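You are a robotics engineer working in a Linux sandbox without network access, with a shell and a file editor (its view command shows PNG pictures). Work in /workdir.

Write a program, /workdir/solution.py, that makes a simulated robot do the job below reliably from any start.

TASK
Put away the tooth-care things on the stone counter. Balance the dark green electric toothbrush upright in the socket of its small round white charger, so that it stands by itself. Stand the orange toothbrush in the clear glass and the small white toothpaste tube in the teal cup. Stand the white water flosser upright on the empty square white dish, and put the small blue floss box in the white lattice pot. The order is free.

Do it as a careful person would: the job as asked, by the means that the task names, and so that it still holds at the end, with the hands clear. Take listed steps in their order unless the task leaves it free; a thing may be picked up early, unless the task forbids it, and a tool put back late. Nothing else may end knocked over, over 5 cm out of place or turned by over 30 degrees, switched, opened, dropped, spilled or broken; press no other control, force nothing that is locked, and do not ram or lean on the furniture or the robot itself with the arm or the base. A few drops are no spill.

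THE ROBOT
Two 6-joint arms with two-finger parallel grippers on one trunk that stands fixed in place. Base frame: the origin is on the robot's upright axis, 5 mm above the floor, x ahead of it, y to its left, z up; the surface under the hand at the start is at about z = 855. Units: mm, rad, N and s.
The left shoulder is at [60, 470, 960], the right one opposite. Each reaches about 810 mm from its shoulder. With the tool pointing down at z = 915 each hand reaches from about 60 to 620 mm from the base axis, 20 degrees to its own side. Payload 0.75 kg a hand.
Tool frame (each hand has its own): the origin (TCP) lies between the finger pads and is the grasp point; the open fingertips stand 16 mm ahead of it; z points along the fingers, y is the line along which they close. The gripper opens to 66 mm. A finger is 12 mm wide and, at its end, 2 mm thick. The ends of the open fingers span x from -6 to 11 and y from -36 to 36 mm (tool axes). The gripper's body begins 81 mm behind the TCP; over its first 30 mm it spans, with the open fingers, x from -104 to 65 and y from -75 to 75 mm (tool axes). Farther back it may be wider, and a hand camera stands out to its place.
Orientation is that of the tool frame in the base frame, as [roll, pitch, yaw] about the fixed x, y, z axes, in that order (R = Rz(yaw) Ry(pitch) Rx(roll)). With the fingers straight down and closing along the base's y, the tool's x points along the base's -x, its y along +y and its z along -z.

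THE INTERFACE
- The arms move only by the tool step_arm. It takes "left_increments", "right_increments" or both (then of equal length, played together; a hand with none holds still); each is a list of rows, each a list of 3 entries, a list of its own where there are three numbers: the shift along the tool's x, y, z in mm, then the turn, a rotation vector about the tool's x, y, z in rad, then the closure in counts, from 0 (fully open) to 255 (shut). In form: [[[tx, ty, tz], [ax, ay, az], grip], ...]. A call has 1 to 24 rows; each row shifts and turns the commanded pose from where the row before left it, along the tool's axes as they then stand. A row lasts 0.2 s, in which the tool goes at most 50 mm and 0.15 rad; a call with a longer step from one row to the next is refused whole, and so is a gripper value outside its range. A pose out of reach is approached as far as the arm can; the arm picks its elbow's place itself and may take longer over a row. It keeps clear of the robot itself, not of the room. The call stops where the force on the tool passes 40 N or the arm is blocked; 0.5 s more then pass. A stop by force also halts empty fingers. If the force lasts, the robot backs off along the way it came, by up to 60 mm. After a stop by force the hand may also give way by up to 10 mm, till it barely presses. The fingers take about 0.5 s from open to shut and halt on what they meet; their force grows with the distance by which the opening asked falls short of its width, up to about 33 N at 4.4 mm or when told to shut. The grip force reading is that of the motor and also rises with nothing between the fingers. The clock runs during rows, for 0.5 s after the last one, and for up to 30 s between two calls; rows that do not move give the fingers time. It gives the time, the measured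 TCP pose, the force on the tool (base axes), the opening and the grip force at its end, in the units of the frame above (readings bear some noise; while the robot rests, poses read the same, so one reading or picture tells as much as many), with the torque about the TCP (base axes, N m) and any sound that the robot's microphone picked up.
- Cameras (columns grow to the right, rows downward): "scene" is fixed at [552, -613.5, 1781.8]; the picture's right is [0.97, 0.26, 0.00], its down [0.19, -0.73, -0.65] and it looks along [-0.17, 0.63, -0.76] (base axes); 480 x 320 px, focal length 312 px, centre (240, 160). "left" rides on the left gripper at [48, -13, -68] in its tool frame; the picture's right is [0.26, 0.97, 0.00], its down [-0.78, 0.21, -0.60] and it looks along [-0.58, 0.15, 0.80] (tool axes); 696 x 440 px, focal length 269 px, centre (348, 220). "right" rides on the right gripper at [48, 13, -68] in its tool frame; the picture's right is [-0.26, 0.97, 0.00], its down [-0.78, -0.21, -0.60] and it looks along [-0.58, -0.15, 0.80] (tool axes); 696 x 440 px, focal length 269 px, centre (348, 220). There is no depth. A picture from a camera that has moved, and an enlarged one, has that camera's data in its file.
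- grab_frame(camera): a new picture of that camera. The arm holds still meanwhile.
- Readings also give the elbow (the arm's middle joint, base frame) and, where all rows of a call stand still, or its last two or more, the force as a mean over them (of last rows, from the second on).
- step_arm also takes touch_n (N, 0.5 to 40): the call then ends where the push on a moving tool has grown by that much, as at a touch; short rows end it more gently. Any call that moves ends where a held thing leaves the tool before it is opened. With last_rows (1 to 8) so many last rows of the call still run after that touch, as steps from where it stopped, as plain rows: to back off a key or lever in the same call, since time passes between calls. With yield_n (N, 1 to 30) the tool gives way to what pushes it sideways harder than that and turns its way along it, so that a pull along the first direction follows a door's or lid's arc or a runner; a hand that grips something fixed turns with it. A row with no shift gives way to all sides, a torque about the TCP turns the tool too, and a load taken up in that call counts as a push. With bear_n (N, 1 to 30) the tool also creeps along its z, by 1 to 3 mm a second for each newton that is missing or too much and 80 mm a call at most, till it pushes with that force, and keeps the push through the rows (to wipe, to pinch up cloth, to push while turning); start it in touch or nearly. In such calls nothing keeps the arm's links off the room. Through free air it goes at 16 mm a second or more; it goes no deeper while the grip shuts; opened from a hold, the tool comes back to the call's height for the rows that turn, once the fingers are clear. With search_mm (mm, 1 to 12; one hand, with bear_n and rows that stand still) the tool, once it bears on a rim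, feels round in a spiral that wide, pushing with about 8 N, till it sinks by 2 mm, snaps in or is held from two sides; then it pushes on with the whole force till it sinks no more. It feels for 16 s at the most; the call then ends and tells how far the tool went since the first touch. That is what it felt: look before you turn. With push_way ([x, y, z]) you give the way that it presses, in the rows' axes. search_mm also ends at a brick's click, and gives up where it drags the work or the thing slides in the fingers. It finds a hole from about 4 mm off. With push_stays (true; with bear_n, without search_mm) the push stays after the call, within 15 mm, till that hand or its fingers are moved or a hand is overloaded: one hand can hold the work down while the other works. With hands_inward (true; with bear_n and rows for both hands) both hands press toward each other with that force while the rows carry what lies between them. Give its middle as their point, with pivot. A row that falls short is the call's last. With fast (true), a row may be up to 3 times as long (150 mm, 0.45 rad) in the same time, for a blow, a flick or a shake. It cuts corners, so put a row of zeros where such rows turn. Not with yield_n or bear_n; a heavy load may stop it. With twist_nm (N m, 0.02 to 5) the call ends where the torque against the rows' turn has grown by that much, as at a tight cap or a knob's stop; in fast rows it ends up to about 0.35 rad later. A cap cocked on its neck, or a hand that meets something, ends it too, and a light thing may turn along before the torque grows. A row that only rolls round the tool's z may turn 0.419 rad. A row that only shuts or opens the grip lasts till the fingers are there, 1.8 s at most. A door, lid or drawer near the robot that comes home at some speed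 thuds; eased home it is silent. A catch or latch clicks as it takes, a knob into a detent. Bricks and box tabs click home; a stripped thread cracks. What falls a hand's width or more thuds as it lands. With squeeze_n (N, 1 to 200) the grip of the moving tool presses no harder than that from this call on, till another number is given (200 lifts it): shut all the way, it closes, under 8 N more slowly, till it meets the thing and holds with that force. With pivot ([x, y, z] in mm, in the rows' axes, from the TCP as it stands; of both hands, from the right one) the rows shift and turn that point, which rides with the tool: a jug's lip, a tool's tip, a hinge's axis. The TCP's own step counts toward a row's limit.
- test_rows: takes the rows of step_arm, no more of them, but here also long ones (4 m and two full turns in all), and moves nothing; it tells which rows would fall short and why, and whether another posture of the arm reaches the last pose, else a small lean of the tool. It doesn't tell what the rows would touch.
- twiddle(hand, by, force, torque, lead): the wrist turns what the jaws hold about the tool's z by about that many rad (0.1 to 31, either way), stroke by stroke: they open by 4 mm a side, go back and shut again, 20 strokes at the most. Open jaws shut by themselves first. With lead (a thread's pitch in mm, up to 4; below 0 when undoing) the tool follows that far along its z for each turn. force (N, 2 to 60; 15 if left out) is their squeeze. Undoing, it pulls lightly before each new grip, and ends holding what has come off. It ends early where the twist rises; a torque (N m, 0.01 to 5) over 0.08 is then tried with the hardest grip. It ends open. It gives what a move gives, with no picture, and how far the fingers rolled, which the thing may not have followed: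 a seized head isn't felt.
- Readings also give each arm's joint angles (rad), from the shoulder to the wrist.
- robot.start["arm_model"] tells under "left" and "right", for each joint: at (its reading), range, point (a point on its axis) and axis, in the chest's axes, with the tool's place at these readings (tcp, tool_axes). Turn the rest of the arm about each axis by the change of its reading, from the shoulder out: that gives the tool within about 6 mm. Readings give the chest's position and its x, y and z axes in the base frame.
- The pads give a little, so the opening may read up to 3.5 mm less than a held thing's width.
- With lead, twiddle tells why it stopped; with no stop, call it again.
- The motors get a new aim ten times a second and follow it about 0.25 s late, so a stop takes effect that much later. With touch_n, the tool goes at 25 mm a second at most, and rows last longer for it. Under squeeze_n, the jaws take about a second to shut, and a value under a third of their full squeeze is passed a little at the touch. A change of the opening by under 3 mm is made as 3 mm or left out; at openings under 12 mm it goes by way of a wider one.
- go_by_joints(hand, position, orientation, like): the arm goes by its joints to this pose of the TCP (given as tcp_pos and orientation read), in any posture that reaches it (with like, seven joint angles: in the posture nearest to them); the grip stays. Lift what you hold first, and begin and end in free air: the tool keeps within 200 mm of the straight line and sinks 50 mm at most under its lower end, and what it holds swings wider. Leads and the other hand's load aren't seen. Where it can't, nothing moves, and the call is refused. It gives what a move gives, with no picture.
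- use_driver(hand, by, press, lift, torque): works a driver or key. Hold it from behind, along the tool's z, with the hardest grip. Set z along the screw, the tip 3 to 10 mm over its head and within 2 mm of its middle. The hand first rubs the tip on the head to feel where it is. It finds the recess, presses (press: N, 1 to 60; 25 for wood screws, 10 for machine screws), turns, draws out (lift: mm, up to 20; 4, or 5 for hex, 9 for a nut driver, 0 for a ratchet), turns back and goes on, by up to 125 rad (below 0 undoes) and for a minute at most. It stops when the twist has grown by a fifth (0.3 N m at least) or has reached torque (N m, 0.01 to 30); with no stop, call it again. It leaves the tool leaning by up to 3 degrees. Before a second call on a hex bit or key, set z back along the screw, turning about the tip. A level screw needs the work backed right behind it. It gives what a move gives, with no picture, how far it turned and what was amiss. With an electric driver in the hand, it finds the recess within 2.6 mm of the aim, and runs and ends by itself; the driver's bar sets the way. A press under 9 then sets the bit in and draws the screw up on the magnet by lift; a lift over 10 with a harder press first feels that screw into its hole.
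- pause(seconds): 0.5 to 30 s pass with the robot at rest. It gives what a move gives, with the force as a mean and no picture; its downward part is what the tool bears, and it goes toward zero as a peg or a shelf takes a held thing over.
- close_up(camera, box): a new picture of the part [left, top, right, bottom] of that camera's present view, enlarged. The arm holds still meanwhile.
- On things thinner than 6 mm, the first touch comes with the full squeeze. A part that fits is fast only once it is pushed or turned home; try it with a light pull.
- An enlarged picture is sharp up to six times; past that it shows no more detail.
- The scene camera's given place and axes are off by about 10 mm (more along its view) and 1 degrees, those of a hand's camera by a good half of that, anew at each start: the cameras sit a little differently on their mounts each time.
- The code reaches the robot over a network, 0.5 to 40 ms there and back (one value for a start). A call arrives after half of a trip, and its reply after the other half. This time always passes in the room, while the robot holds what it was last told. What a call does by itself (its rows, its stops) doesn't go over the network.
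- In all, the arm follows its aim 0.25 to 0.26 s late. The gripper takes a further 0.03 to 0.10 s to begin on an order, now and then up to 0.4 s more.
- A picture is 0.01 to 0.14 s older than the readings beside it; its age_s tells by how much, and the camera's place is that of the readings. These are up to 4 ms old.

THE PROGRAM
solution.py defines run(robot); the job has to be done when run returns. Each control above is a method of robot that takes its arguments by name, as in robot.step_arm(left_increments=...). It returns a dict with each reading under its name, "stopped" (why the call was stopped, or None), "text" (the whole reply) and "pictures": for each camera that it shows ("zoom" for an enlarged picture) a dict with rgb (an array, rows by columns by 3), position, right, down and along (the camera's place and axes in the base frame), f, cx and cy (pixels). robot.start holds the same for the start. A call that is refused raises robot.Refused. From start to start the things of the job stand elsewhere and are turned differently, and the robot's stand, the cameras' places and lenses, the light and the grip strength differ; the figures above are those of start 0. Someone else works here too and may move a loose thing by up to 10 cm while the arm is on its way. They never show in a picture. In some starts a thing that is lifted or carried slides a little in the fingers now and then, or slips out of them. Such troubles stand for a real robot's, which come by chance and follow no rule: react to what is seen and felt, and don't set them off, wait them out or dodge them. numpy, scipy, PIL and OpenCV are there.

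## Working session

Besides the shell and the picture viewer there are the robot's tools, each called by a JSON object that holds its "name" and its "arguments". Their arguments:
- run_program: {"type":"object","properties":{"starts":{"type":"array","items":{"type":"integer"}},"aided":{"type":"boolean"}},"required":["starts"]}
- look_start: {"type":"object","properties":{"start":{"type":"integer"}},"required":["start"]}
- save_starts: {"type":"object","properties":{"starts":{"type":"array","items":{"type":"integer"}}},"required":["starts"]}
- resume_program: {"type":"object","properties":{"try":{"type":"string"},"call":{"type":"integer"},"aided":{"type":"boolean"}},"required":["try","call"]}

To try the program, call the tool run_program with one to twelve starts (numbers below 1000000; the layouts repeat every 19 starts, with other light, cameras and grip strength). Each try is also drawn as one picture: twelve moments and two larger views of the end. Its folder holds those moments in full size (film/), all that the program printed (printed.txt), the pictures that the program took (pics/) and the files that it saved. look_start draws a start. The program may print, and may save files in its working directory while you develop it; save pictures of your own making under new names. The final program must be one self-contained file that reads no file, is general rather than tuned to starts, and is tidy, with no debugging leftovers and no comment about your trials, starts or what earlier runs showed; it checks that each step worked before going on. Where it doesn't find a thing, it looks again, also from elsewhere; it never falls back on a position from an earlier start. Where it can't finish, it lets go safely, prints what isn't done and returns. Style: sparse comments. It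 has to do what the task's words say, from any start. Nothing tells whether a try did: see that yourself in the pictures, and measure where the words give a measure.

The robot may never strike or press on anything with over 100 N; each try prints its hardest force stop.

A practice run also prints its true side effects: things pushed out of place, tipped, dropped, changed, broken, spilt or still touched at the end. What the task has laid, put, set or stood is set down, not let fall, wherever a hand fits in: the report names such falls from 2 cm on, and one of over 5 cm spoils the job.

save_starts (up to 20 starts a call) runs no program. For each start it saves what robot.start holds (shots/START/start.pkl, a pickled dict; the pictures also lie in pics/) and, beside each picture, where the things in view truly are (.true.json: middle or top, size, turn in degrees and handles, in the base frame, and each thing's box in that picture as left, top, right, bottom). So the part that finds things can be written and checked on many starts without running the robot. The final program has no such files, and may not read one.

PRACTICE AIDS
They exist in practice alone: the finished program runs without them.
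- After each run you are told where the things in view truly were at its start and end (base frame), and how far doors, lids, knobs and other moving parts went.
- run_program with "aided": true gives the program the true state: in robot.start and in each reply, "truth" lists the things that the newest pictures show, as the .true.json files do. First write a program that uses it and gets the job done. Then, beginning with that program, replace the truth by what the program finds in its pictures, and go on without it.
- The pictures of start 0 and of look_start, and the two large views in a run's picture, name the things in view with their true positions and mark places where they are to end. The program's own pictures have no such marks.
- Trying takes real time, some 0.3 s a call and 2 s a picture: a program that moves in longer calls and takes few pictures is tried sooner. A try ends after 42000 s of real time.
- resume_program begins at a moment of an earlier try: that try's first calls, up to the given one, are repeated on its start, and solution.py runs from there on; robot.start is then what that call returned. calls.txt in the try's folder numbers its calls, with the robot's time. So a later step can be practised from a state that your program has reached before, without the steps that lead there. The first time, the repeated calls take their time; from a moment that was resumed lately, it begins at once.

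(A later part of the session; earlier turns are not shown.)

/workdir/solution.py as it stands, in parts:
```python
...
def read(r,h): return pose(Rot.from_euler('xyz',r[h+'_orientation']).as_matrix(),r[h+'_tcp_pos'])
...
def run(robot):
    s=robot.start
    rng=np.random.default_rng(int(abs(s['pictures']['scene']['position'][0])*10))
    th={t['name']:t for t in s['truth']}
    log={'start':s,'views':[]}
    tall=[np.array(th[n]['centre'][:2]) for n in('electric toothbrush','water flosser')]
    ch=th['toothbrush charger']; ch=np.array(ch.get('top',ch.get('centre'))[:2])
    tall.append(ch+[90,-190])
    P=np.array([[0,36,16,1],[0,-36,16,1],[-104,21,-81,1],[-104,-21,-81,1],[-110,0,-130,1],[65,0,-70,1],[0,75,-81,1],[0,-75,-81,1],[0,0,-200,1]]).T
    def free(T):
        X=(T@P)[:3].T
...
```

```bash
mkdir -p /workdir/src && cd /workdir
cat > src/a_geometry.py <<'EOF'
"""Puts away the tooth-care things on the stone counter.

The pattern of the stone serves as a map that gives every picture's true viewpoint and calibrates both arms.
Things are found and followed by fitting their shapes to several pictures. Units: mm, rad, N.
"""
import itertools

import cv2
import numpy as np
from scipy.optimize import least_squares
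from scipy.spatial import ConvexHull
from scipy.spatial.transform import Rotation

inv, norm, rad = np.linalg.inv, np.linalg.norm, np.radians
UP = np.array([0., 0., 1.])


# ---------------------------------------------------------------- geometry

def turn(vector):
    return cv2.Rodrigues(np.asarray(vector, float))[0]


def turn_vector(R):
    return Rotation.from_matrix(R).as_rotvec()


def rot_x(a):
    return turn([a, 0, 0])


def rot_y(a):
    return turn([0, a, 0])


def rot_z(a):
    return turn([0, 0, a])


def frame(R=np.eye(3), p=(0, 0, 0)):
    T = np.eye(4)
    T[:3, :3], T[:3, 3] = R, p
    return T


def shifted(T, by):
    return frame(T[:3, :3], T[:3, 3] + by)


def nudged(T, step):
    return T @ frame(turn(step[:3]), step[3:6])


def apply(T, points):
    return np.asarray(points, float) @ T[:3, :3].T + T[:3, 3]


def unit(v):
    return v / (norm(v, axis=-1, keepdims=True) + 1e-12)


def apart(A, B):
    return norm(A[:3, 3] - B[:3, 3]), np.arccos(np.clip(((A[:3, :3] * B[:3, :3]).sum() - 1) / 2, -1, 1))


def between(A, B, mm, angle):
    distance, swing = apart(A, B)
    n = int(max(distance / mm, swing / angle)) + 1
    w = turn_vector(A[:3, :3].T @ B[:3, :3])
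    return [frame(A[:3, :3] @ turn(w * s), A[:3, 3] * (1 - s) + B[:3, 3] * s) for s in np.arange(1, n + 1) / n]


def pointing(yaw, pitch, roll=0.):
    return rot_z(yaw) @ rot_y(np.pi / 2 + pitch) @ rot_z(roll)


def bearing(v):
    return np.arctan2(v[1], v[0])


def lean(T):
    return np.arccos(np.clip(T[2, 2], -1, 1))


def blur(a, sigma):
    return cv2.GaussianBlur(a, (0, 0), sigma)


EOF
cat > src/b_arm.py <<'EOF'
# ---------------------------------------------------------------- arm model

UPPER_ARM, FOREARM, HAND, ELBOW_BEND = 305.85, 300., 199.8, 0.196
FULL_OPENING = 66.


class Arm:
    """Kinematics in true joint angles; the motors read these less `offset`."""

    def __init__(self, name, start):
        self.name = name
        self.side = 1 if name == 'left' else -1
        model = start['arm_model'][name]
        self.shoulder = np.add(model['point'][1], start['chest position'])
        self.low, self.high = np.delete(model['range'], 2, 0).T
        self.errors = np.zeros(12)
        self.doubt = np.diag(np.r_[rad([1.5, 1.5, 1.5, 3, 3, 3]), rad([.6] * 3), [6.] * 3] ** 2)
        self.update(start)
        self.mount = inv(self.tool(self.motors)) @ camera_frame(start['pictures'][name])
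        self.aim = self.motors.copy()
        self.last_fix = self.motors.copy()
        self.closure = 0
        self.load = None
        self.hold = None

    def update(self, reply):
        T = frame(Rotation.from_euler('xyz', reply[self.name + '_orientation']).as_matrix(),
                  reply[self.name + '_tcp_pos'])
        angles = np.delete(reply[self.name + '_joint angles'], 2)

        def misfit(q):
            D = inv(T) @ self.tool(q)
            return np.r_[D[:3, 3] / .1, D[[2, 0, 1], [1, 2, 0]] / 4e-4, (q - angles) / 1e-3]
        self.motors = least_squares(misfit, angles, method='lm').x
        self.opening = reply[self.name + '_grip_width']
        self.force = np.array(reply[self.name + '_ft_force'])

    @property
    def offset(self):
        return self.errors[:6]

    @property
    def q(self):
        return self.motors + self.offset

    @property
    def pose(self):
        return self.tool(self.q)

    def elbow(self, q):
        a, b = -self.side * q[0], q[1] + ELBOW_BEND
        return self.shoulder + UPPER_ARM * np.array([np.cos(a) * np.sin(b), np.sin(a) * np.sin(b), np.cos(b)])

    def tool(self, q):
        s = -self.side
        fore = rot_z(s * q[0]) @ rot_y(q[1] + q[2])
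        R = fore @ rot_z(s * q[3]) @ rot_y(q[4]) @ rot_z(s * q[5])
        return frame(R, self.elbow(q) + fore[:, 2] * FOREARM + R[:, 2] * HAND)

    def camera(self, motors, errors):
        return nudged(self.tool(motors + errors[:6]) @ self.mount, errors[6:])

    def postures(self, T, spare=.07):
        """The elbow-up joint angles that reach T."""
        s = -self.side
        w = T[:3, 3] - T[:3, 2] * HAND - self.shoulder
        c = (w @ w - UPPER_ARM ** 2 - FOREARM ** 2) / (2 * UPPER_ARM * FOREARM)
        if abs(c) > np.cos(3 * spare):
            return []
        bend = np.arccos(c)
        lift = np.arctan2(np.hypot(w[0], w[1]), w[2]) - np.arctan2(FOREARM * np.sin(bend), UPPER_ARM + FOREARM * c)
        M = (rot_z(bearing(w)) @ rot_y(lift + bend)).T @ T[:3, :3]
        found = []
        for g in (1, -1):
            q = np.array([s * bearing(w), lift - ELBOW_BEND, bend + ELBOW_BEND, s * bearing(g * M[:, 2]),
                          g * np.arccos(np.clip(M[2, 2], -1, 1)), s * np.arctan2(g * M[2, 1], -g * M[2, 0])])
            margin = spare + np.abs(self.offset)
            if (q > self.low + margin).all() and (q < self.high - margin).all():
                found.append(q)
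        return found

    def looking(self, place, target, roll):
        """The tool pose at `place` that has `target` in the free part of the hand camera's view."""
        d = unit(np.asarray(target, float) - place)
        return frame(pointing(bearing(d), -np.arcsin(d[2]), roll) @ rot_y(rad(13)), place)


EOF
cat > src/c_stone.py <<'EOF'
# ---------------------------------------------------------------- pictures and the map of the stone

def camera_frame(picture):
    u, _, v = np.linalg.svd(np.stack([picture['right'], picture['down'], picture['along']], 1))
    return frame(u @ v, picture['position'])


class View:
    def __init__(self, picture, arm=None):
        self.rgb = np.asarray(picture['rgb'])
        self.f = picture['f']
        self.centre = np.array([picture['cx'], picture['cy']]) - .5
        self.T = camera_frame(picture)
        self.arm = arm
        if arm:
            self.motors = arm.motors.copy()
            self.T = arm.camera(arm.motors, arm.errors)

    @property
    def size(self):
        return np.array(self.rgb.shape[1::-1])

    def depth(self, points):
        return (points - self.T[:3, 3]) @ self.T[:3, 2]

    def project(self, points, T=None):
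        T = self.T if T is None else T
        p = (points - T[:3, 3]) @ T[:3, :3]
        return p[..., :2] / np.maximum(p[..., 2:], 1.) * self.f + self.centre

    def cast(self, pixels, z, T=None):
        T = self.T if T is None else T
        rays = np.c_[(pixels - self.centre) / self.f, np.ones(len(pixels))] @ T[:3, :3].T
        return T[:3, 3] + rays * ((z - T[2, 3]) / rays[:, 2:])

    def from_above(self, image, z, corner, shape, cell):
        """`image` laid onto the level plane at z; rows run along x and columns along y."""
        K = np.array([[self.f, 0, self.centre[0]], [0, self.f, self.centre[1]], [0, 0, 1]])
        H = K @ self.T[:3, :3].T @ np.c_[[0, cell, 0], [cell, 0, 0], np.r_[corner, z] - self.T[:3, 3]]
        flat = cv2.warpPerspective(image, H, (int(shape[1]), int(shape[0])),
                                   flags=cv2.INTER_LINEAR | cv2.WARP_INVERSE_MAP)
        i, j = np.ogrid[:shape[0], :shape[1]]
        flat[H[2, 0] * j + H[2, 1] * i + H[2, 2] < 20] = 0
        return flat

    def smooth_stone(self):
        c = blur(self.rgb.astype(np.float32), 1.)
        logs = np.log(c + 8)
        steep = np.hypot(cv2.Sobel(logs, -1, 1, 0), cv2.Sobel(logs, -1, 0, 1)).max(2) > .26
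        r, g, b = cv2.split(c)
        warm = (r > .97 * g) & (g > .95 * b) & (r > 1.1 * b) & (r > 60)
        return cv2.erode((warm & ~steep).astype(np.uint8), np.ones((5, 5), np.uint8))


def match_patches(pattern, mask, wanted, wanted_mask, half, reach, step, least):
    """Rows of (row, column, shift along rows, shift along columns) of the patches found again in `wanted`."""
    side = 2 * half
    usable = (cv2.blur(mask, (side, side)) > .6) & (cv2.blur(wanted_mask, (side, side)) > .35)
    padded = np.pad(wanted, reach)
    energy = cv2.boxFilter(padded * padded, -1, (side, side), normalize=False)
    found = []
    for i, j in np.argwhere(usable[half:-half:step, half:-half:step]) * step + half:
        patch = pattern[i - half:i + half, j - half:j + half]
        own = (patch * patch).sum()
        c = cv2.matchTemplate(padded[i - half:i + half + 2 * reach, j - half:j + half + 2 * reach], patch, cv2.TM_CCORR)
        c /= np.sqrt(np.maximum(energy[i:i + 2 * reach + 1, j:j + 2 * reach + 1], .3 * own) * own) + 1e-6
        y, x = np.unravel_index(c.argmax(), c.shape)
        if c[y, x] > least and 0 < min(x, y) and max(x, y) < 2 * reach:
            found.append([i - .5, j - .5, y - reach + peak_shift(*c[y - 1:y + 2, x]),
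                          x - reach + peak_shift(*c[y, x - 1:x + 2])])
    return np.reshape(found, (-1, 4))


def peak_shift(before, at, after):
    return .5 * (before - after) / (before - 2 * at + after - 1e-9)


class Stone:
    """The counter top's height and its pattern, at 1 mm a cell."""
    CORNER, SHAPE = np.array([240., -900.]), (720, 1800)

    def __init__(self, z, views):
        self.z = z
        total, weight = np.zeros((2, *self.SHAPE), np.float32)
        for view in views:
            pattern, mask = self.pattern_in(view)
            share = 1 if view.arm else 3
            total += share * pattern
            weight += share * mask
        self.pattern = total / (weight + .5)
        self.mask = (weight > 0).astype(np.float32)

    def pattern_in(self, view):
        if not hasattr(view, 'stone'):
            view.stone = cv2.merge([np.log(view.rgb.astype(np.float32) + 8).mean(2),
                                    view.smooth_stone().astype(np.float32)])
        grey, mask = cv2.split(view.from_above(view.stone, self.z, self.CORNER, self.SHAPE, 1))
        x, y, h = (view.T[:3, 3] - np.r_[self.CORNER, self.z])
        i, j = np.ogrid[:self.SHAPE[0], :self.SHAPE[1]]
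        sharp = (i - x) ** 2 + (j - y) ** 2 + h * h < 6 * view.f * h
        mask = ((mask > .99) & sharp).astype(np.float32)
        fine, wide = (blur(grey * mask, s) / (blur(mask, s) + 1e-6) for s in (1.2, 5))
        return np.tanh((fine - wide) * mask / .025), mask

    def pairs(self, view, coarse):
        """Pixels of `view` and the points of the map that they show."""
        layers = [*self.pattern_in(view), self.pattern, self.mask]
        if coarse:
            layers = [np.ascontiguousarray(blur(a, 1.5)[::2, ::2]) for a in layers]
            found = 2 * match_patches(*layers, half=17, reach=45, step=9, least=.4)
        else:
            found = match_patches(*layers, half=17, reach=9, step=14, least=.5)
        if len(found) < 10:
            return None
        seen, true = found[:, :2] + self.CORNER, found[:, :2] + found[:, 2:] + self.CORNER
        agree = cv2.findHomography(seen, true, cv2.RANSAC, 4. if coarse else 1.2, maxIters=4000)[1].ravel() > 0
        if agree.sum() < (16 if coarse else 10):
            return None
        level = np.full(agree.sum(), self.z)
        return view.project(np.c_[seen[agree], level]), np.c_[true[agree], level]

    def locate(self, view, stages=(False,), mm=3., angle=.01):
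        """Corrects view.T by the pattern and returns the matches, or None."""
        expected = view.T
        spread = np.repeat([angle, mm], 3)
        for coarse in stages:
            found = self.pairs(view, coarse)
            if found is None:
                view.T = expected
                return None
            pixels, points = found
            fit = least_squares(lambda x: np.r_[(view.project(points, nudged(expected, x * spread)) - pixels).ravel(), x],
                                np.zeros(6), loss='soft_l1', f_scale=2. if coarse else 1.)
            view.T = nudged(expected, fit.x * spread)
        if np.abs(fit.x).max() > 4 or np.median(np.abs(fit.fun[:-6])) > 1:
            view.T = expected
            return None
        return found


def calibrate(overview, nominal, z, arms, views):
    """Finds the scene camera's pose, the counter's height and the arms' errors together."""
    spread = np.r_[rad([1.] * 3), 10, 10, 20, 30, np.sqrt(np.r_[np.diag(arms[0].doubt), np.diag(arms[1].doubt)])]
    x, matches, stone = np.zeros(31), {}, Stone(z, [overview])

    def errors_of(x, arm):
        return (x * spread)[7:].reshape(2, 12)[arms.index(arm)]

    def misfit(x):
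        scene, level = nudged(nominal, (x * spread)[:6]), z + x[6] * spread[6]
        rows = [(v.project(overview.cast(there, level, scene), v.arm.camera(v.motors, errors_of(x, v.arm))) - here).ravel()
                for v, (here, there) in matches.items()]
        return np.concatenate(rows + [x])

    for _ in range(2):
        for view in views:
            sure = sum(v.arm is view.arm for v in matches) >= 4 and x.any()
            found = stone.locate(view) if sure else None
            found = found or stone.locate(view, (True, False, False), 25., .08)
            matches.pop(view, None)
            if found:
                some = np.linspace(0, len(found[0]) - 1, min(len(found[0]), 60)).astype(int)
                matches[view] = found[0][some], overview.project(found[1][some])
        x = least_squares(misfit, x, loss='soft_l1', f_scale=5., max_nfev=15).x
        fit = least_squares(misfit, x, loss='cauchy', f_scale=2., max_nfev=15)
        x = fit.x
        overview.T = nudged(nominal, (x * spread)[:6])
        stone = Stone(z + x[6] * spread[6], [overview])
        for view in views:
            view.T = view.arm.camera(view.motors, errors_of(x, view.arm))
    doubt = inv(fit.jac.T @ fit.jac) * np.outer(spread, spread)
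    for k, arm in enumerate(arms):
        arm.errors = errors_of(x, arm)
        arm.fitted_doubt = 4 * doubt[7 + 12 * k:19 + 12 * k, 7 + 12 * k:19 + 12 * k]
    placed = [view for view in views if stone.locate(view)]
    return Stone(stone.z, [overview] + placed), placed


EOF
cat > dev/collect2.py <<'EOF'
import pickle, time
class Rig0:
    def __init__(s,robot):
        s.robot=robot; s.arms=[Arm(n,robot.start) for n in('left','right')]; s.last=robot.start
    def play(s,paths,rest=0,**kw):
        n=max(len(p) for p in paths.values())+rest
        rows={}
        for a,p in paths.items():
            T0=a.tool(a.aim); R=[]
            for k in range(n):
                m=p[min(k,len(p)-1)]; T=a.tool(m); D=inv(T0)@T; T0=T
                R.append([D[:3,3].tolist(),turn_vector(D[:3,:3]).tolist(),a.closure])
            a.aim=m; rows[a.name+'_increments']=R
        for i in range(0,n,24):
            r=s.robot.step_arm(**{k:v[i:i+24] for k,v in rows.items()},**kw)
            if r['stopped']: print('STOP',r['stopped'])
        for a in s.arms: a.update(r)
        s.last=r
        return r
    def jp(s,a,m,mm=45,ang=.14):
        n=1
        while True:
            Q=[a.aim+(m-a.aim)*k/n for k in range(n+1)]; Ts=[a.tool(q) for q in Q]
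            w=max(max(np.divide(apart(A,B),(mm,ang))) for A,B in zip(Ts,Ts[1:])); w=max(w,np.abs(m-a.aim).max()/n/.2)
            if w<=1: return Q[1:]
            n=int(n*w)+1
    def mosaic(s,n=4):
        base=View(s.robot.start['pictures']['scene']); W,H=base.size
        x,y,z=np.meshgrid(np.arange(260,960,20),np.arange(-900,900,20),[855,1100])
        u=base.project(np.stack([x,y,z],-1).reshape(-1,3))*n//base.size
        rgb=cv2.resize(base.rgb,None,fx=n,fy=n)
        for i,j in set(map(tuple,u.astype(int).tolist())):
            if 0<=i<n and 0<=j<n:
                rgb[j*H:(j+1)*H,i*W:(i+1)*W]=s.robot.close_up(camera='scene',box=[float(v) for v in(W*i/n,H*j/n,W*(i+1)/n,H*(j+1)/n)])['pictures']['zoom']['rgb']
        p=dict(s.robot.start['pictures']['scene']); p.update(rgb=rgb,f=p['f']*n,cx=p['cx']*n,cy=p['cy']*n)
        return p
SWEEP=[((300,470,1190),(520,330),0),((480,520,1180),(470,200),-1.3),((560,330,1190),(450,60),-2.3),((420,190,1180),(500,120),-.9),((260,200,1170),(500,-20),.2),((250,330,1200),(480,220),1.3),((380,300,1230),(560,-40),2.4),((330,420,1170),(470,400),1.2)]
def sweep(rig,log):
    log['mosaic']=rig.mosaic(); ov=View(log['mosaic'])
    mid=ov.cast(ov.centre[None],855.)[0]; print('look at',mid)
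    views=[]; log['sweep']=[]
    for place,target,roll in SWEEP:
        paths={}
        for a in rig.arms:
            T=a.looking(np.multiply(place,[1,a.side,1]),[target[0],target[1]*a.side+.5*mid[1],855],-roll*a.side)
            q=a.postures(T)
            if q: paths[a]=rig.jp(a,q[0]); print(a.name,q[0].round(2),len(paths[a]),'minz',min(a.tool(x)[2,3] for x in paths[a]))
            else: print('no posture',a.name,place)
        if not paths: continue
        r=rig.play(paths,1)
        for a in paths:
            p=rig.robot.grab_frame(camera=a.name)['pictures'][a.name]; views.append(View(p,a)); log['sweep'].append((a.name,r,p))
    return ov,views
EOF
cat > dev/t5.py <<'EOF'
import pickle
exec(''.join(open(f'/workdir/{f}').read() for f in('src/a_geometry.py','src/b_arm.py','src/c_stone.py','dev/collect2.py')))
np.set_printoptions(linewidth=200,suppress=True,precision=2)
for i in range(19):
    s=pickle.load(open(f'shots/{i}/start.pkl','rb')); v=View(s['pictures']['scene']); print(i,v.T[:3,3],v.f,v.cast(v.centre[None],855.)[0],s['left_tcp_pos'],s['right_tcp_pos'],s['pictures']['left']['f'],s['pictures']['right']['f'],s['pictures']['left']['rgb'].shape, Arm('left',s).mount[:3,3])
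for a in(Arm('left',s),Arm('right',s)):
  for my in(-200,200):
    for place,target,roll in SWEEP:
        T=a.looking(np.multiply(place,[1,a.side,1]),[target[0],target[1]*a.side+.5*my,855],-roll*a.side); print(a.name,my,a.postures(T)[:1],T[:3,2])
  break
EOF
python3 dev/t5.py
```

```text
0 [ 552.  -613.5 1781.8] 311.9 [345.93 160.79 855.  ] [344.0, 390.0, 1142.2] [300.4, -470.5, 1157.9] 269.1 269.1 (440, 696, 3) [ 47.7  -11.27 -68.04]
1 [ 639.1  617.  1648.5] 318.0 [313.89 -19.79 855.  ] [300.3, 189.3, 1148.3] [300.1, -470.7, 1156.9] 269.1 269.1 (440, 696, 3) [ 47.36 -11.58 -67.8 ]
2 [ 643.4  455.6 1753.8] 303.8 [360.97 -74.11 855.  ] [310.2, 172.8, 1140.2] [269.8, -107.6, 1140.0] 269.1 269.1 (440, 696, 3) [ 47.74 -11.37 -67.7 ]
3 [ 804.1 -694.2 1775.5] 401.2 [264.36 -26.96 855.  ] [277.9, 84.3, 1145.8] [235.2, -674.6, 1140.7] 269.1 269.1 (440, 696, 3) [ 47.73 -11.57 -67.8 ]
4 [ 192.4 -563.2 1789.9] 353.9 [476.88 289.77 855.  ] [304.3, 183.3, 1149.0] [300.3, -469.7, 1157.5] 269.1 269.1 (440, 696, 3) [ 47.66 -11.67 -67.75]
5 [ 410.3 -948.9 1649.1] 397.7 [287.68 142.03 855.  ] [273.3, 97.5, 1150.0] [245.9, -664.9, 1144.5] 269.1 269.1 (440, 696, 3) [ 47.62 -11.55 -67.58]
6 [ 814.2 -482.3 1743.5] 404.4 [203.25  92.35 855.  ] [297.7, 193.6, 1141.2] [300.4, -469.8, 1157.4] 269.1 269.1 (440, 696, 3) [ 47.65 -11.49 -67.72]
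7 [ 742.3  727.5 1506.1] 348.1 [278.87 -41.39 855.  ] [307.5, 176.9, 1141.6] [300.5, -470.5, 1157.2] 269.1 269.1 (440, 696, 3) [ 47.62 -11.43 -67.84]
8 [ 894.2 -576.1 1783.8] 407.3 [308.08 152.64 855.  ] [256.1, 136.6, 1146.5] [281.5, -623.9, 1139.3] 269.1 269.1 (440, 696, 3) [ 47.76 -11.43 -67.77]
9 [ 137.5 -719.7 1817.2] 368.8 [479.73 142.07 855.  ] [270.7, 106.0, 1138.0] [245.4, -664.6, 1131.3] 269.1 269.1 (440, 696, 3) [ 47.11 -11.33 -67.53]
10 [ 222.6 -894.8 1753.7] 397.1 [469.64 117.56 855.  ] [300.2, 469.9, 1157.8] [209.4, -694.5, 1149.5] 269.1 269.1 (440, 696, 3) [ 47.52 -11.74 -67.49]
11 [ 564.1 -789.7 1570.8] 383.9 [409.1  329.91 855.  ] [291.3, 202.3, 1145.9] [300.2, -470.2, 1157.6] 269.1 269.1 (440, 696, 3) [ 47.53 -11.42 -67.66]
12 [ 651.8 -896.4 1760.1] 347.9 [233.93 -72.32 855.  ] [300.3, 469.9, 1157.2] [221.7, -685.3, 1152.4] 269.1 269.1 (440, 696, 3) [ 43.55 -10.46 -61.7 ]
13 [ 793.8 -849.6 1613.8] 426.4 [122.11 -43.11 855.  ] [272.0, 102.6, 1146.2] [246.3, -664.3, 1140.1] 269.1 269.1 (440, 696, 3) [ 48.99 -11.71 -66.9 ]
14 [ 954.5 -650.1 1574.1] 390.8 [ 43.44 319.43 855.  ] [289.7, 302.0, 1174.6] [300.3, -470.0, 1158.1] 269.1 269.1 (440, 696, 3) [ 44.71 -10.59 -63.53]
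15 [ 928.2 -354.2 1748.8] 377.5 [283.73 129.19 855.  ] [293.2, 199.6, 1168.9] [300.1, -470.2, 1157.5] 269.1 269.1 (440, 696, 3) [ 47.32 -11.41 -67.82]
16 [ 446.  -692.7 1701.7] 313.3 [293.36 197.11 855.  ] [285.2, 306.7, 1153.5] [300.1, -469.4, 1157.3] 269.1 269.1 (440, 696, 3) [ 47.66 -11.42 -67.75]
17 [ 800.1 -611.1 1653.8] 400.4 [216.69  76.2  855.  ] [301.1, 188.4, 1136.5] [300.4, -470.2, 1157.3] 269.1 269.1 (440, 696, 3) [ 47.51 -11.45 -67.49]
18 [ 637.9 -564.6 1790.7] 331.3 [302.17 112.57 855.  ] [288.4, 206.5, 1169.8] [300.2, -469.9, 1157.3] 269.1 269.1 (440, 696, 3) [ 46.9  -11.56 -66.85]
left -200 [array([-0.42, -0.5 ,  1.7 ,  0.52,  1.73, -1.11])] [ 0.35 -0.38 -0.86]
left -200 [] [ 0.2  -0.74 -0.64]
left -200 [] [-0.08 -0.85 -0.53]
left -200 [array([ 0.66,  0.13,  1.06,  0.01,  1.54, -1.33])] [ 0.32 -0.26 -0.91]
left -200 [array([ 0.89, -0.46,  1.8 ,  0.07,  1.13,  0.14])] [ 0.34 -0.53 -0.78]
left -200 [array([ 0.2 , -0.68,  1.83,  0.52,  1.51,  0.77])] [ 0.3  -0.57 -0.76]
left -200 [array([-0.01, -0.23,  1.61,  1.05,  1.48,  1.2 ])] [ 0.19 -0.86 -0.47]
left -200 [array([-0.16, -0.37,  1.65,  0.48,  1.71,  0.38])] [ 0.18 -0.43 -0.88]
left 200 [array([-0.07, -0.53,  1.66,  0.09,  1.66, -0.23])] [ 0.35 -0.06 -0.94]
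left 200 [] [ 0.19 -0.51 -0.84]
left 200 [] [-0.2  -0.62 -0.76]
left 200 [] [ 0.04  0.2  -0.98]
left 200 [array([ 1.07, -0.32,  1.61, -0.23,  1.42,  0.77])] [ 0.4  -0.25 -0.88]
left 200 [array([ 0.78, -0.66,  1.76, -0.17,  1.49,  1.93])] [ 0.48 -0.24 -0.84]
left 200 [array([ 0.13, -0.28,  1.52,  0.7 ,  1.4 ,  1.61])] [ 0.32 -0.68 -0.66]
left 200 [array([ 0.27, -0.5 ,  1.74, -0.12,  1.48,  1.92])] [ 0.43  0.   -0.9 ]
```

```bash
cd /workdir && cat > dev/t5.py <<'EOF'
import pickle
exec(''.join(open(f'/workdir/{f}').read() for f in('src/a_geometry.py','src/b_arm.py','src/c_stone.py','dev/collect2.py')))
np.set_printoptions(linewidth=200,suppress=True,precision=2)
L=pickle.load(open('runs/003_start0/log.pkl','rb'))
A={n:Arm(n,L['start']) for n in('left','right')}
for w in L['views'][::4]:
    a=A[w['h']]; a.update(w['r']); M=inv(a.tool(a.motors))@camera_frame(w['pic']); print(w['h'],M[:3,3],np.degrees(turn_vector(M[:3,:3])))
for i in range(19):
    s=pickle.load(open(f'shots/{i}/start.pkl','rb')); print(i,*[(M[:3,3],np.degrees(turn_vector(M[:3,:3]))) for M in(Arm('left',s).mount,Arm('right',s).mount)])
EOF
python3 dev/t5.py
```

```text
left [ 47.63 -11.29 -68.11] [-31.08 -24.02  72.48]
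left [ 47.68 -11.17 -68.09] [-31.08 -24.03  72.45]
left [ 47.46 -11.59 -67.67] [-31.22 -23.95  72.51]
left [ 47.79 -11.48 -67.65] [-31.27 -23.93  72.49]
left [ 47.51 -11.38 -67.93] [-31.19 -24.07  72.44]
left [ 47.67 -11.43 -67.64] [-31.28 -23.99  72.41]
left [ 47.57 -11.29 -67.68] [-31.17 -23.88  72.43]
left [ 47.71 -11.46 -67.65] [-31.1  -24.07  72.48]
left [ 47.47 -11.53 -67.78] [-31.12 -24.1   72.46]
left [ 47.83 -11.5  -67.67] [-31.06 -23.97  72.5 ]
right [ 46.84  12.74 -68.48] [-25.6  -33.38 100.85]
right [ 47.02  12.98 -68.41] [-25.81 -33.39 100.84]
right [ 46.9   12.99 -68.09] [-25.64 -33.51 100.75]
right [ 46.89  12.85 -68.27] [-25.66 -33.48 100.83]
right [ 47.06  12.71 -68.57] [-25.56 -33.42 100.83]
right [ 46.73  12.64 -68.44] [-25.62 -33.5  100.84]
right [ 46.87  13.13 -68.22] [-25.59 -33.34 100.84]
right [ 47.22  12.94 -68.44] [-25.74 -33.41 100.85]
right [ 46.89  12.8  -68.5 ] [-25.59 -33.41 100.84]
0 (array([ 47.7 , -11.27, -68.04]), array([-31.12, -24.  ,  72.48])) (array([ 46.92,  12.71, -68.47]), array([-25.6 , -33.4 , 100.83]))
1 (array([ 47.36, -11.58, -67.8 ]), array([-31.16, -23.98,  72.43])) (array([ 47.  ,  12.86, -68.36]), array([-25.69, -33.32, 100.85]))
2 (array([ 47.74, -11.37, -67.7 ]), array([-31.18, -23.94,  72.54])) (array([ 46.12,  13.01, -67.04]), array([-25.68, -33.33, 100.85]))
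3 (array([ 47.73, -11.57, -67.8 ]), array([-31.13, -24.04,  72.5 ])) (array([ 46.78,  12.86, -68.24]), array([-25.69, -33.32, 100.84]))
4 (array([ 47.66, -11.67, -67.75]), array([-31.34, -23.87,  72.36])) (array([ 46.83,  12.78, -68.48]), array([-25.8 , -33.39, 100.82]))
5 (array([ 47.62, -11.55, -67.58]), array([-31.05, -24.06,  72.43])) (array([ 46.82,  12.87, -68.08]), array([-25.55, -33.44, 100.81]))
6 (array([ 47.65, -11.49, -67.72]), array([-31.22, -24.  ,  72.42])) (array([ 46.76,  12.83, -68.39]), array([-25.76, -33.35, 100.73]))
7 (array([ 47.62, -11.43, -67.84]), array([-31.21, -24.02,  72.36])) (array([ 47.03,  13.11, -68.06]), array([-25.75, -33.39, 100.74]))
8 (array([ 47.76, -11.43, -67.77]), array([-31.1 , -23.99,  72.48])) (array([ 46.74,  13.03, -68.1 ]), array([-25.65, -33.31, 100.84]))
9 (array([ 47.11, -11.33, -67.53]), array([-31.14, -23.94,  72.37])) (array([ 46.89,  13.08, -68.27]), array([-25.66, -33.39, 100.79]))
10 (array([ 47.52, -11.74, -67.49]), array([-31.21, -23.96,  72.5 ])) (array([ 46.87,  13.04, -68.06]), array([-25.72, -33.32, 100.91]))
11 (array([ 47.53, -11.42, -67.66]), array([-31.25, -23.92,  72.36])) (array([ 46.98,  12.92, -68.43]), array([-25.71, -33.31, 100.72]))
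12 (array([ 43.55, -10.46, -61.7 ]), array([-31.2 , -23.98,  72.4 ])) (array([ 46.77,  12.8 , -68.17]), array([-25.68, -33.41, 100.83]))
13 (array([ 48.99, -11.71, -66.9 ]), array([-31.11, -23.98,  72.45])) (array([ 47.02,  12.94, -68.32]), array([-25.7 , -33.37, 100.74]))
14 (array([ 44.71, -10.59, -63.53]), array([-31.29, -23.96,  72.55])) (array([ 46.56,  12.83, -68.28]), array([-25.7 , -33.27, 100.91]))
15 (array([ 47.32, -11.41, -67.82]), array([-31.11, -24.  ,  72.49])) (array([ 46.72,  13.02, -68.11]), array([-25.71, -33.3 , 100.85]))
16 (array([ 47.66, -11.42, -67.75]), array([-31.23, -23.93,  72.43])) (array([ 46.97,  12.89, -68.24]), array([-25.74, -33.35, 100.84]))
17 (array([ 47.51, -11.45, -67.49]), array([-31.18, -23.87,  72.44])) (array([ 46.88,  12.85, -68.4 ]), array([-25.73, -33.28, 100.86]))
18 (array([ 46.9 , -11.56, -66.85]), array([-31.25, -23.92,  72.43])) (array([ 48.44,  13.48, -66.92]), array([-25.7 , -33.32, 100.76]))
```

```bash
cd /workdir && python3 - <<'EOF'
import re
s=open('dev/collect2.py').read()
i=s.index('SWEEP=')
s=s[:i]+'''SWEEP=[((300,520,1180),(540,400),0),((480,560,1170),(530,230),1.2),((560,380,1170),(560,20),2.2),((400,230,1170),(540,60),1.),((270,190,1170),(500,-40),0),((230,200,1190),(500,200),-1.2),((330,330,1230),(560,-40),-2.6),((300,430,1170),(500,380),-1.2)]
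def sweep(rig,log):
    log['mosaic']=rig.mosaic(); ov=View(log['mosaic'])
    views=[]; log['sweep']=[]
    for a in rig.arms: a.closure=245
    for place,target,roll in SWEEP:
        paths={}
        for a in rig.arms:
            T=a.looking(np.multiply(place,[1,a.side,1]),[target[0],target[1]*a.side,855],roll*a.side)
            q=a.postures(T)
            if q: paths[a]=rig.jp(a,q[0])
            else: print('no posture',a.name,place)
        if not paths: continue
        r=rig.play(paths,1)
        for a in paths:
            p=rig.robot.grab_frame(camera=a.name)['pictures'][a.name]; views.append(View(p,a)); log['sweep'].append((a.name,r,p))
    return ov,views
'''
open('dev/collect2.py','w').write(s)
EOF
cat > dev/t5.py <<'EOF'
import pickle
exec(''.join(open(f'/workdir/{f}').read() for f in('src/a_geometry.py','src/b_arm.py','src/c_stone.py','dev/collect2.py')))
np.set_printoptions(linewidth=200,suppress=True,precision=2)
s=pickle.load(open(f'shots/3/start.pkl','rb'))
a=Arm('left',s)
for place,target,roll in SWEEP:
    T=a.looking(np.multiply(place,[1,a.side,1]),[target[0],target[1]*a.side,855],roll*a.side); q=a.postures(T)[:1]
    if q:
        P=Rig0.jp(None,a,q[0]); a.aim=q[0]; X=np.array([a.tool(x)[:3,3] for x in P])
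        print(q,T[:3,2],(T@a.mount)[:3,2],len(P),X.min(0))
    else: print('no')
EOF
python3 dev/t5.py
```

```text
[array([-0.51, -0.52,  1.72,  0.38,  1.66, -0.89])] [ 0.4  -0.2  -0.89] [ 0.85 -0.26 -0.46] 15 [ 300.    115.65 1154.67]
[array([-0.53,  0.23,  1.08,  0.78,  1.81, -2.86])] [ 0.31 -0.61 -0.73] [-0.17 -0.89 -0.42] 15 [ 312.28  521.8  1170.  ]
[array([-0.16,  0.42,  0.91,  1.  ,  1.65,  2.61])] [ 0.18 -0.82 -0.54] [-0.4  -0.62 -0.68] 38 [ 483.05  380.   1169.98]
[array([ 0.65, -0.1 ,  1.41, -0.08,  1.32, -1.17])] [ 0.44 -0.23 -0.87] [ 0.32 -0.77 -0.56] 35 [ 400.    230.   1151.91]
[array([ 0.99, -0.35,  1.67, -0.12,  1.26,  0.21])] [ 0.38 -0.38 -0.84] [ 0.76 -0.54 -0.36] 8 [ 270.  190. 1170.]
[array([ 1.31, -0.36,  1.63, -0.5 ,  1.49,  2.38])] [ 0.55 -0.21 -0.81] [ 0.57  0.41 -0.71] 14 [ 230.    190.39 1170.36]
[array([-0.09, -0.5 ,  1.81,  0.99,  1.42,  1.49])] [ 0.36 -0.8  -0.49] [ 0.28 -0.33 -0.9 ] 11 [ 240.52  214.35 1159.47]
[array([-0.14, -0.6 ,  1.83,  0.38,  1.53,  0.81])] [ 0.4  -0.32 -0.86] [ 0.58  0.28 -0.76] 8 [ 300.    339.76 1170.  ]
```

```bash
cd /workdir && cat > dev/t5.py <<'EOF'
import pickle,json
exec(''.join(open(f'/workdir/{f}').read() for f in('src/a_geometry.py','src/b_arm.py','src/c_stone.py','dev/collect2.py')))
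np.set_printoptions(linewidth=200,suppress=True,precision=0)
s=pickle.load(open(f'shots/0/start.pkl','rb')); v=View(s['pictures']['scene'])
print(v.cast(np.array([[1210,218],[1450,268],[655,1280],[1800,700]])/4,855.)); print(v.cast(np.array([[612,319],[920,372],[600,1020],[375,660]])/4,833.))
s=pickle.load(open(f'shots/10/start.pkl','rb')); v=View(s['pictures']['scene'])
print(v.cast(np.array([[378,150],[535,138]])/2,869.))
for i in range(19):
    print(i,[(t['name'],t.get('centre')) for c in('scene','left') for t in json.load(open(f'shots/{i}/pics/000_{c}.true.json'))['things'] if 'valve' in t['name'] or 'button' in t['name'] or 'head' in t['name']])
print([t for t in json.load(open(f'shots/11/pics/000_scene.true.json'))['things'] if 'flosser' in t['name'] or 'head' in t['name']])
EOF
python3 dev/t5.py
```

```text
[[ 485.  994.  855.]
 [ 808.  952.  855.]
 [ 295. -450.  855.]
 [1132.  290.  855.]]
[[-230.  590.  833.]
 [ 184.  586.  833.]
 [ 169. -282.  833.]
 [-209.    3.  833.]]
[[383. 725. 869.]
 [744. 695. 869.]]
0 []
1 [('water flosser button', [432.0, -200.0, 987.0]), ('water flosser button', [432.0, -200.0, 987.0])]
2 [('brush head', [534.0, -45.0, 1067.0]), ('brush head', [534.0, -45.0, 1067.0])]
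3 []
4 []
5 [('brush head', [523.0, -149.0, 1077.0]), ('water flosser button', [339.0, -318.0, 989.0]), ('brush head', [523.0, -149.0, 1077.0]), ('water flosser button', [339.0, -318.0, 989.0])]
6 [('brush head', [515.0, 13.0, 1067.0]), ('brush head', [515.0, 13.0, 1067.0])]
7 []
8 [('brush head', [557.0, -5.0, 1073.0]), ('brush head', [557.0, -5.0, 1073.0])]
9 []
10 [('counter stop valve', [525.0, 634.0, 969.0]), ('counter stop valve', [525.0, 634.0, 969.0])]
11 [('water flosser button', [505.0, -297.0, 984.0]), ('water flosser button', [505.0, -297.0, 984.0])]
12 [('counter stop valve', [450.0, 653.0, 967.0]), ('water flosser button', [557.0, -538.0, 992.0]), ('counter stop valve', [450.0, 653.0, 967.0]), ('water flosser button', [557.0, -538.0, 992.0])]
13 [('brush head', [497.0, -108.0, 1073.0]), ('brush head', [497.0, -108.0, 1073.0])]
14 [('brush head', [587.0, 272.0, 1076.0]), ('brush head', [587.0, 272.0, 1076.0])]
15 []
16 []
17 [('brush head', [525.0, 1.0, 1063.0]), ('brush head', [525.0, 1.0, 1063.0])]
18 []
[{'name': 'water flosser', 'centre': [500.0, -307.0, 976.0], 'size': [60.0, 87.0, 234.0], 'yaw': -25.0, 'tilt': 0, 'foot_top_z': [859.0, 1093.0], 'box': [225, 238, 263, 320]}, {'name': 'water flosser button', 'centre': [505.0, -297.0, 984.0], 'handles': [[504.0, -299.0, 984.0]], 'moves': 'slides', 'axis': [0.42, 0.91, 0.0], 'now': -0.0, 'shut_open': [0.0, 3.0], 'box': [244, 277, 252, 285]}]
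```

```bash
cd /workdir && python3 - <<'EOF'
s=open('dev/collect2.py').read()
i=s.index('SWEEP=')
s=s[:i]+'''SWEEP=[[.99,-.35,1.67,-.12,1.26,.21],[.65,-.1,1.41,-.08,1.32,-1.17],[-.16,.42,.91,1.,1.65,-2.7],[-.33,.23,1.08,.78,1.81,-2.2],[-.3,-.52,1.72,.38,1.66,-.7],[-.14,-.6,1.83,.38,1.53,.81],[-.09,-.5,1.81,.99,1.42,1.49],[1.31,-.36,1.63,-.5,1.49,2.38]]
def sweep(rig,log):
    log['mosaic']=rig.mosaic(); ov=View(log['mosaic'])
    views=[]; log['sweep']=[]
    for a in rig.arms: a.closure=245
    for q in SWEEP:
        r=rig.play({a:rig.jp(a,np.array(q)) for a in rig.arms},1)
        for a in rig.arms:
            p=rig.robot.grab_frame(camera=a.name)['pictures'][a.name]; views.append(View(p,a)); log['sweep'].append((a.name,r,p))
    return ov,views
def zoom(rig,cam,view,X,k):
    u=view.project(np.array(X,float))+.5; h=view.size/k/2; u=np.clip(u,h,view.size-h)
    return rig.robot.close_up(camera=cam,box=[float(x) for x in np.r_[u-h,u+h]])['pictures']['zoom']
'''
open('dev/collect2.py','w').write(s)
EOF
cat > dev/run2.py <<'EOF'
def run(robot):
    np.set_printoptions(linewidth=200,suppress=True,precision=2)
    rig=Rig0(robot); log={'start':robot.start,'shots':[]}
    t0=time.time()
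    ov,views=sweep(rig,log); print('sweep',time.time()-t0,rig.last['time'])
    pickle.dump(log,open('log.pkl','wb'))
    stone,placed=calibrate(ov,ov.T.copy(),855.,rig.arms,views)
    print('cal',time.time()-t0,stone.z,len(placed))
    for a in rig.arms: print(np.degrees(a.errors[:9]),a.errors[9:])
    L,R=rig.arms
    def shot(a,tag,X=None,k=1):
        p=robot.grab_frame(camera=a.name)['pictures'][a.name]
        z=zoom(rig,a.name,View(p,a),X,k) if X is not None else None
        log['shots'].append((tag,a.name,rig.last,p,z))
    def go(d):
        return rig.play({a:rig.jp(a,min(a.postures(T),key=lambda q:np.abs(q-a.aim).max())-a.offset) for a,T in d.items()},1)
    for g in(0,80,140,190,225,255):
        L.closure=R.closure=g; rig.play({L:[L.aim],R:[R.aim]},2); shot(L,'own'); shot(R,'own')
    R.closure=245
    go({R:R.looking(np.array([380,-130,1190]),[380,130,1220],0),L:frame(pointing(-.8,np.pi/2-.2,0),[380,130,1150])})
    for yaw in(-np.pi,-np.pi*.75,-np.pi/2,-np.pi/4,0,np.pi/2):
        for g in((0,255) if abs(abs(yaw)-np.pi/2)<.1 else (0,)):
            L.closure=g
            go({L:frame(pointing(yaw,np.pi/2,0),[340,130,1130])}); rig.play({L:[L.aim]},2)
            shot(R,'grip',[340,130,1200],2.)
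    L.closure=0
    # fine positioning
    T=frame(pointing(-.3,rad(40)),[620,300,1060]); q=L.postures(T)[0]-L.offset
    go({L:shifted(T,[0,0,60])}); go({L:T})
    for d in([0,0,0],[3,0,0],[3,3,0],[0,0,0],[0,0,-5],[0,0,0]):
        G=shifted(T,d); q=L.postures(G)[0]-L.offset
        print('goal',d)
        for it in range(6):
            e=q-L.motors
            rig.play({L:[L.aim+e]})
            print('  ',L.pose[:3,3]-G[:3,3],'e',1e3*(q-L.motors),'lead',1e3*(L.aim-L.motors),L.force)
    pickle.dump(log,open('log.pkl','wb')); print(time.time()-t0)
EOF
cat src/a_geometry.py src/b_arm.py src/c_stone.py dev/collect2.py dev/run2.py > solution.py
```

```text
(no output)
```

{"name": "run_program", "arguments": {"starts": [12], "aided": true}}

```text
start 12: the program ran to its end; ended at 109 s after 125 calls; force stops 0; side effects: none; picture: runs/004_start12/film.png
truly, at the start (base frame, mm): electric toothbrush middle [571.0, -188.0, 978.0], turned 93.0 degrees; toothbrush charger top [686.0, -111.0, 879.0], turned -86.0 degrees; toothbrush middle [473.0, -192.0, 872.0], turned 93.0 degrees; tooth glass middle [547.0, -111.0, 918.0], turned 180.0 degrees; toothpaste tube middle [479.0, -43.0, 911.0], turned -81.0 degrees; rinsing cup middle [561.0, 27.0, 918.0], turned 86.0 degrees; water flosser middle [547.0, -532.0, 985.0], turned -118.0 degrees; tablet dish middle [575.0, -303.0, 871.0], turned 83.0 degrees; dental floss box middle [476.0, 237.0, 874.0], turned -104.0 degrees; lattice pot middle [577.0, 228.0, 908.0], turned 56.0 degrees; counter stop valve middle [450.0, 653.0, 967.0], turned to 90.0 degrees (shut 0.0, open 90.0); polishing cloth middle [496.0, 378.0, 873.0], its own corners [[625.0, 334.0, 871.0], [623.0, 338.0, 876.0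], [385.0, 309.0, 876.0], [386.0, 304.0, 871.0]], 52% lying open; water flosser button middle [557.0, -538.0, 992.0], slid to -0.0 (shut 0.0, open 3.0); blue dental floss lid middle [475.0, 238.0, 884.0], turned to -0.0 degrees (shut 0.0, open 120.0)
truly, at the end (base frame, mm): electric toothbrush middle [571.0, -188.0, 978.0], turned 93.0 degrees; toothbrush charger top [686.0, -111.0, 879.0], turned -86.0 degrees; toothbrush middle [473.0, -192.0, 872.0], turned 93.0 degrees; tooth glass middle [547.0, -111.0, 918.0], turned 180.0 degrees; toothpaste tube middle [479.0, -43.0, 911.0], turned -81.0 degrees; rinsing cup middle [561.0, 27.0, 918.0], turned 86.0 degrees; water flosser middle [547.0, -532.0, 985.0], turned -118.0 degrees; tablet dish middle [575.0, -303.0, 871.0], turned 83.0 degrees; dental floss box middle [476.0, 237.0, 874.0], turned -104.0 degrees; lattice pot middle [577.0, 228.0, 908.0], turned 56.0 degrees; blue dental floss lid middle [475.0, 238.0, 884.0], turned to -0.0 degrees (shut 0.0, open 120.0); polishing cloth middle [496.0, 378.0, 873.0], its own corners [[625.0, 334.0, 871.0], [623.0, 338.0, 876.0], [385.0, 309.0, 876.0], [386.0, 304.0, 871.0]], 52% lying open; counter basin mixer swivel middle [980.0, 388.0, 1211.0], turned to 0.0 degrees (shut 0.0, open 50.0); counter stop valve middle [450.0, 653.0, 967.0], turned to 90.0 degrees (shut 0.0, open 90.0); counter basin tap lever middle [975.0, 391.0, 1239.0], turned to -0.0 degrees (shut 0.0, open 25.0); toothbrush charger middle [686.0, -111.0, 881.0], turned -86.0 degrees
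truly, parts that move: counter stop valve turns from 0 (shut) to 90 (open) degrees: 90 at the start, 90 to 90 on the way, 90 at the end; water flosser button slides from 0 (shut) to 3 (open) mm: -0 at the start, -0 to -0 on the way, -0 at the end; blue dental floss lid turns from 0 (shut) to 120 (open) degrees: -0 at the start, -0 to -0 on the way, -0 at the end; pill crusher lever turns from 0 (shut) to 80 (open) degrees: 0 at the start, 0 to 0 on the way, 0 at the end; brush head turns from -40 (shut) to 40 (open) degrees: -40 at the start, -40 to -40 on the way, -40 at the end; electric toothbrush button slides from 0 (shut) to 2 (open) mm: -0 at the start, -0 to -0 on the way, -0 at the end; counter basin mixer swivel turns from 0 (shut) to 50 (open) degrees: 0 at the start, 0 to 0 on the way, 0 at the end; counter basin tap lever turns from 0 (shut) to 25 (open) degrees: -0 at the start, -0 to -0 on the way, -0 at the end
 [-1.17  0.41 -5.92] e [ 0.27 -4.97 -4.08 -0.59 -7.73 -0.24] lead [ -1.81 -32.26   0.39   1.37  -7.99   0.5 ] [ 2.8 -0.4 -4.6]
goal [0, 0, 0]
   [ 1.36  3.62 -0.91] e [ 6.82 -3.94  6.38 -1.15 -9.61  1.8 ] lead [  5.   -36.19   6.77   0.22 -17.6    2.29] [11.5 -2.2  0. ]
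   [ 1.06 -0.12  2.83] e [-0.3   0.61  4.71  3.48  2.3  -2.31] lead [  4.7  -35.58  11.48   3.7  -15.3   -0.02] [17.  -5.8  1.2]
   [ 0.24 -0.17  1.32] e [-0.69  3.1  -5.01  2.84 11.49 -2.05] lead [  4.01 -32.48   6.47   6.55  -3.81  -2.07] [19.  -6.4  3.7]
   [-0.52 -0.5   0.13] e [-2.27  2.88 -6.12  6.68  7.84 -5.32] lead [  1.74 -29.6    0.34  13.23   4.04  -7.4 ] [17.5 -4.   1.1]
   [-2.54 -0.23 -2.01] e [-2.05  2.96 -5.35  2.48 -8.76 -7.05] lead [ -0.32 -26.64  -5.01  15.7   -4.72 -14.45] [-6.1  1.2 -8. ]
   [-1.75 -0.76  1.02] e [ -0.23   3.13   2.12 -10.22 -11.69  13.95] lead [ -0.55 -23.51  -2.89   5.49 -16.41  -0.5 ] [-5.1  0.  -5.6]
goal [0, 0, -5]
   [ 1.78 -0.64  7.66] e [ 0.06  5.42  6.42 -1.51 10.26  3.06] lead [ -0.49 -18.08   3.54   3.98  -6.15   2.56] [12.6 -3.9  4.5]
   [0.96 0.94 4.99] e [  0.21   5.37   1.85  10.5    6.62 -12.87] lead [ -0.28 -12.71   5.39  14.48   0.47 -10.3 ] [ 7.  -2.3  2.3]
   [-1.1  -0.37  1.96] e [-0.26  5.34 -2.78 -5.19  0.48  4.24] lead [-0.54 -7.37  2.61  9.29  0.94 -6.06] [ 2.5 -1.1  2.2]
   [-1.32 -0.06  1.59] e [ 0.57  5.71 -3.87 -7.71 -0.12  6.58] lead [ 0.03 -1.66 -1.26  1.58  0.82  0.52] [ 1.5 -2.4  4.3]
   [-1.16  0.08  1.77] e [ 1.05  5.51 -3.11 -8.69 -0.46  7.57] lead [ 1.08  3.84 -4.37 -7.11  0.36  8.1 ] [-2.5 -0.4  3.6]
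   [-0.78  2.49 -3.66] e [  1.42  -1.52  -3.72  13.13  -7.21 -11.51] lead [ 2.51  2.33 -8.1   6.02 -6.85 -3.41] [-16.9   6.   -5.5]
goal [0, 0, 0]
   [ 1.44  0.45 -2.  ] e [ 0.57 -5.3   1.06  4.93  4.18 -3.11] lead [ 3.08 -2.97 -7.04 10.95 -2.67 -6.52] [-14.8   4.8  -5.6]
   [ 0.55 -0.26 -1.92] e [-1.13 -4.81  3.13  5.56 -3.26 -2.26] lead [ 1.95 -7.79 -3.91 16.51 -5.93 -8.79] [-9.6  2.6 -3.6]
   [ 0.37 -0.56 -2.04] e [-1.29 -4.87  3.19  3.19 -4.07 -3.95] lead [  0.65 -12.66  -0.72  19.71 -10.   -12.74] [-10.3   2.8  -7.2]
   [ 1.18 -1.81 -0.82] e [-1.14 -4.96  2.85 -7.12  5.19  0.41] lead [ -0.49 -17.61   2.13  12.59  -4.81 -12.33] [ 8.8 -3.9  3.2]
   [ 1.26 -1.64 -0.82] e [-1.06 -5.04  2.96 -5.73  5.18  0.54] lead [ -1.55 -22.66   5.09   6.85   0.37 -11.79] [11.3 -4.2  1.8]
   [ 0.19 -0.11 -2.38] e [-0.61 -4.55  2.31  3.   -4.94  1.6 ] lead [ -2.17 -27.21   7.4    9.85  -4.57 -10.19] [11.1 -4.1 -0.1]
134.787517786026
```

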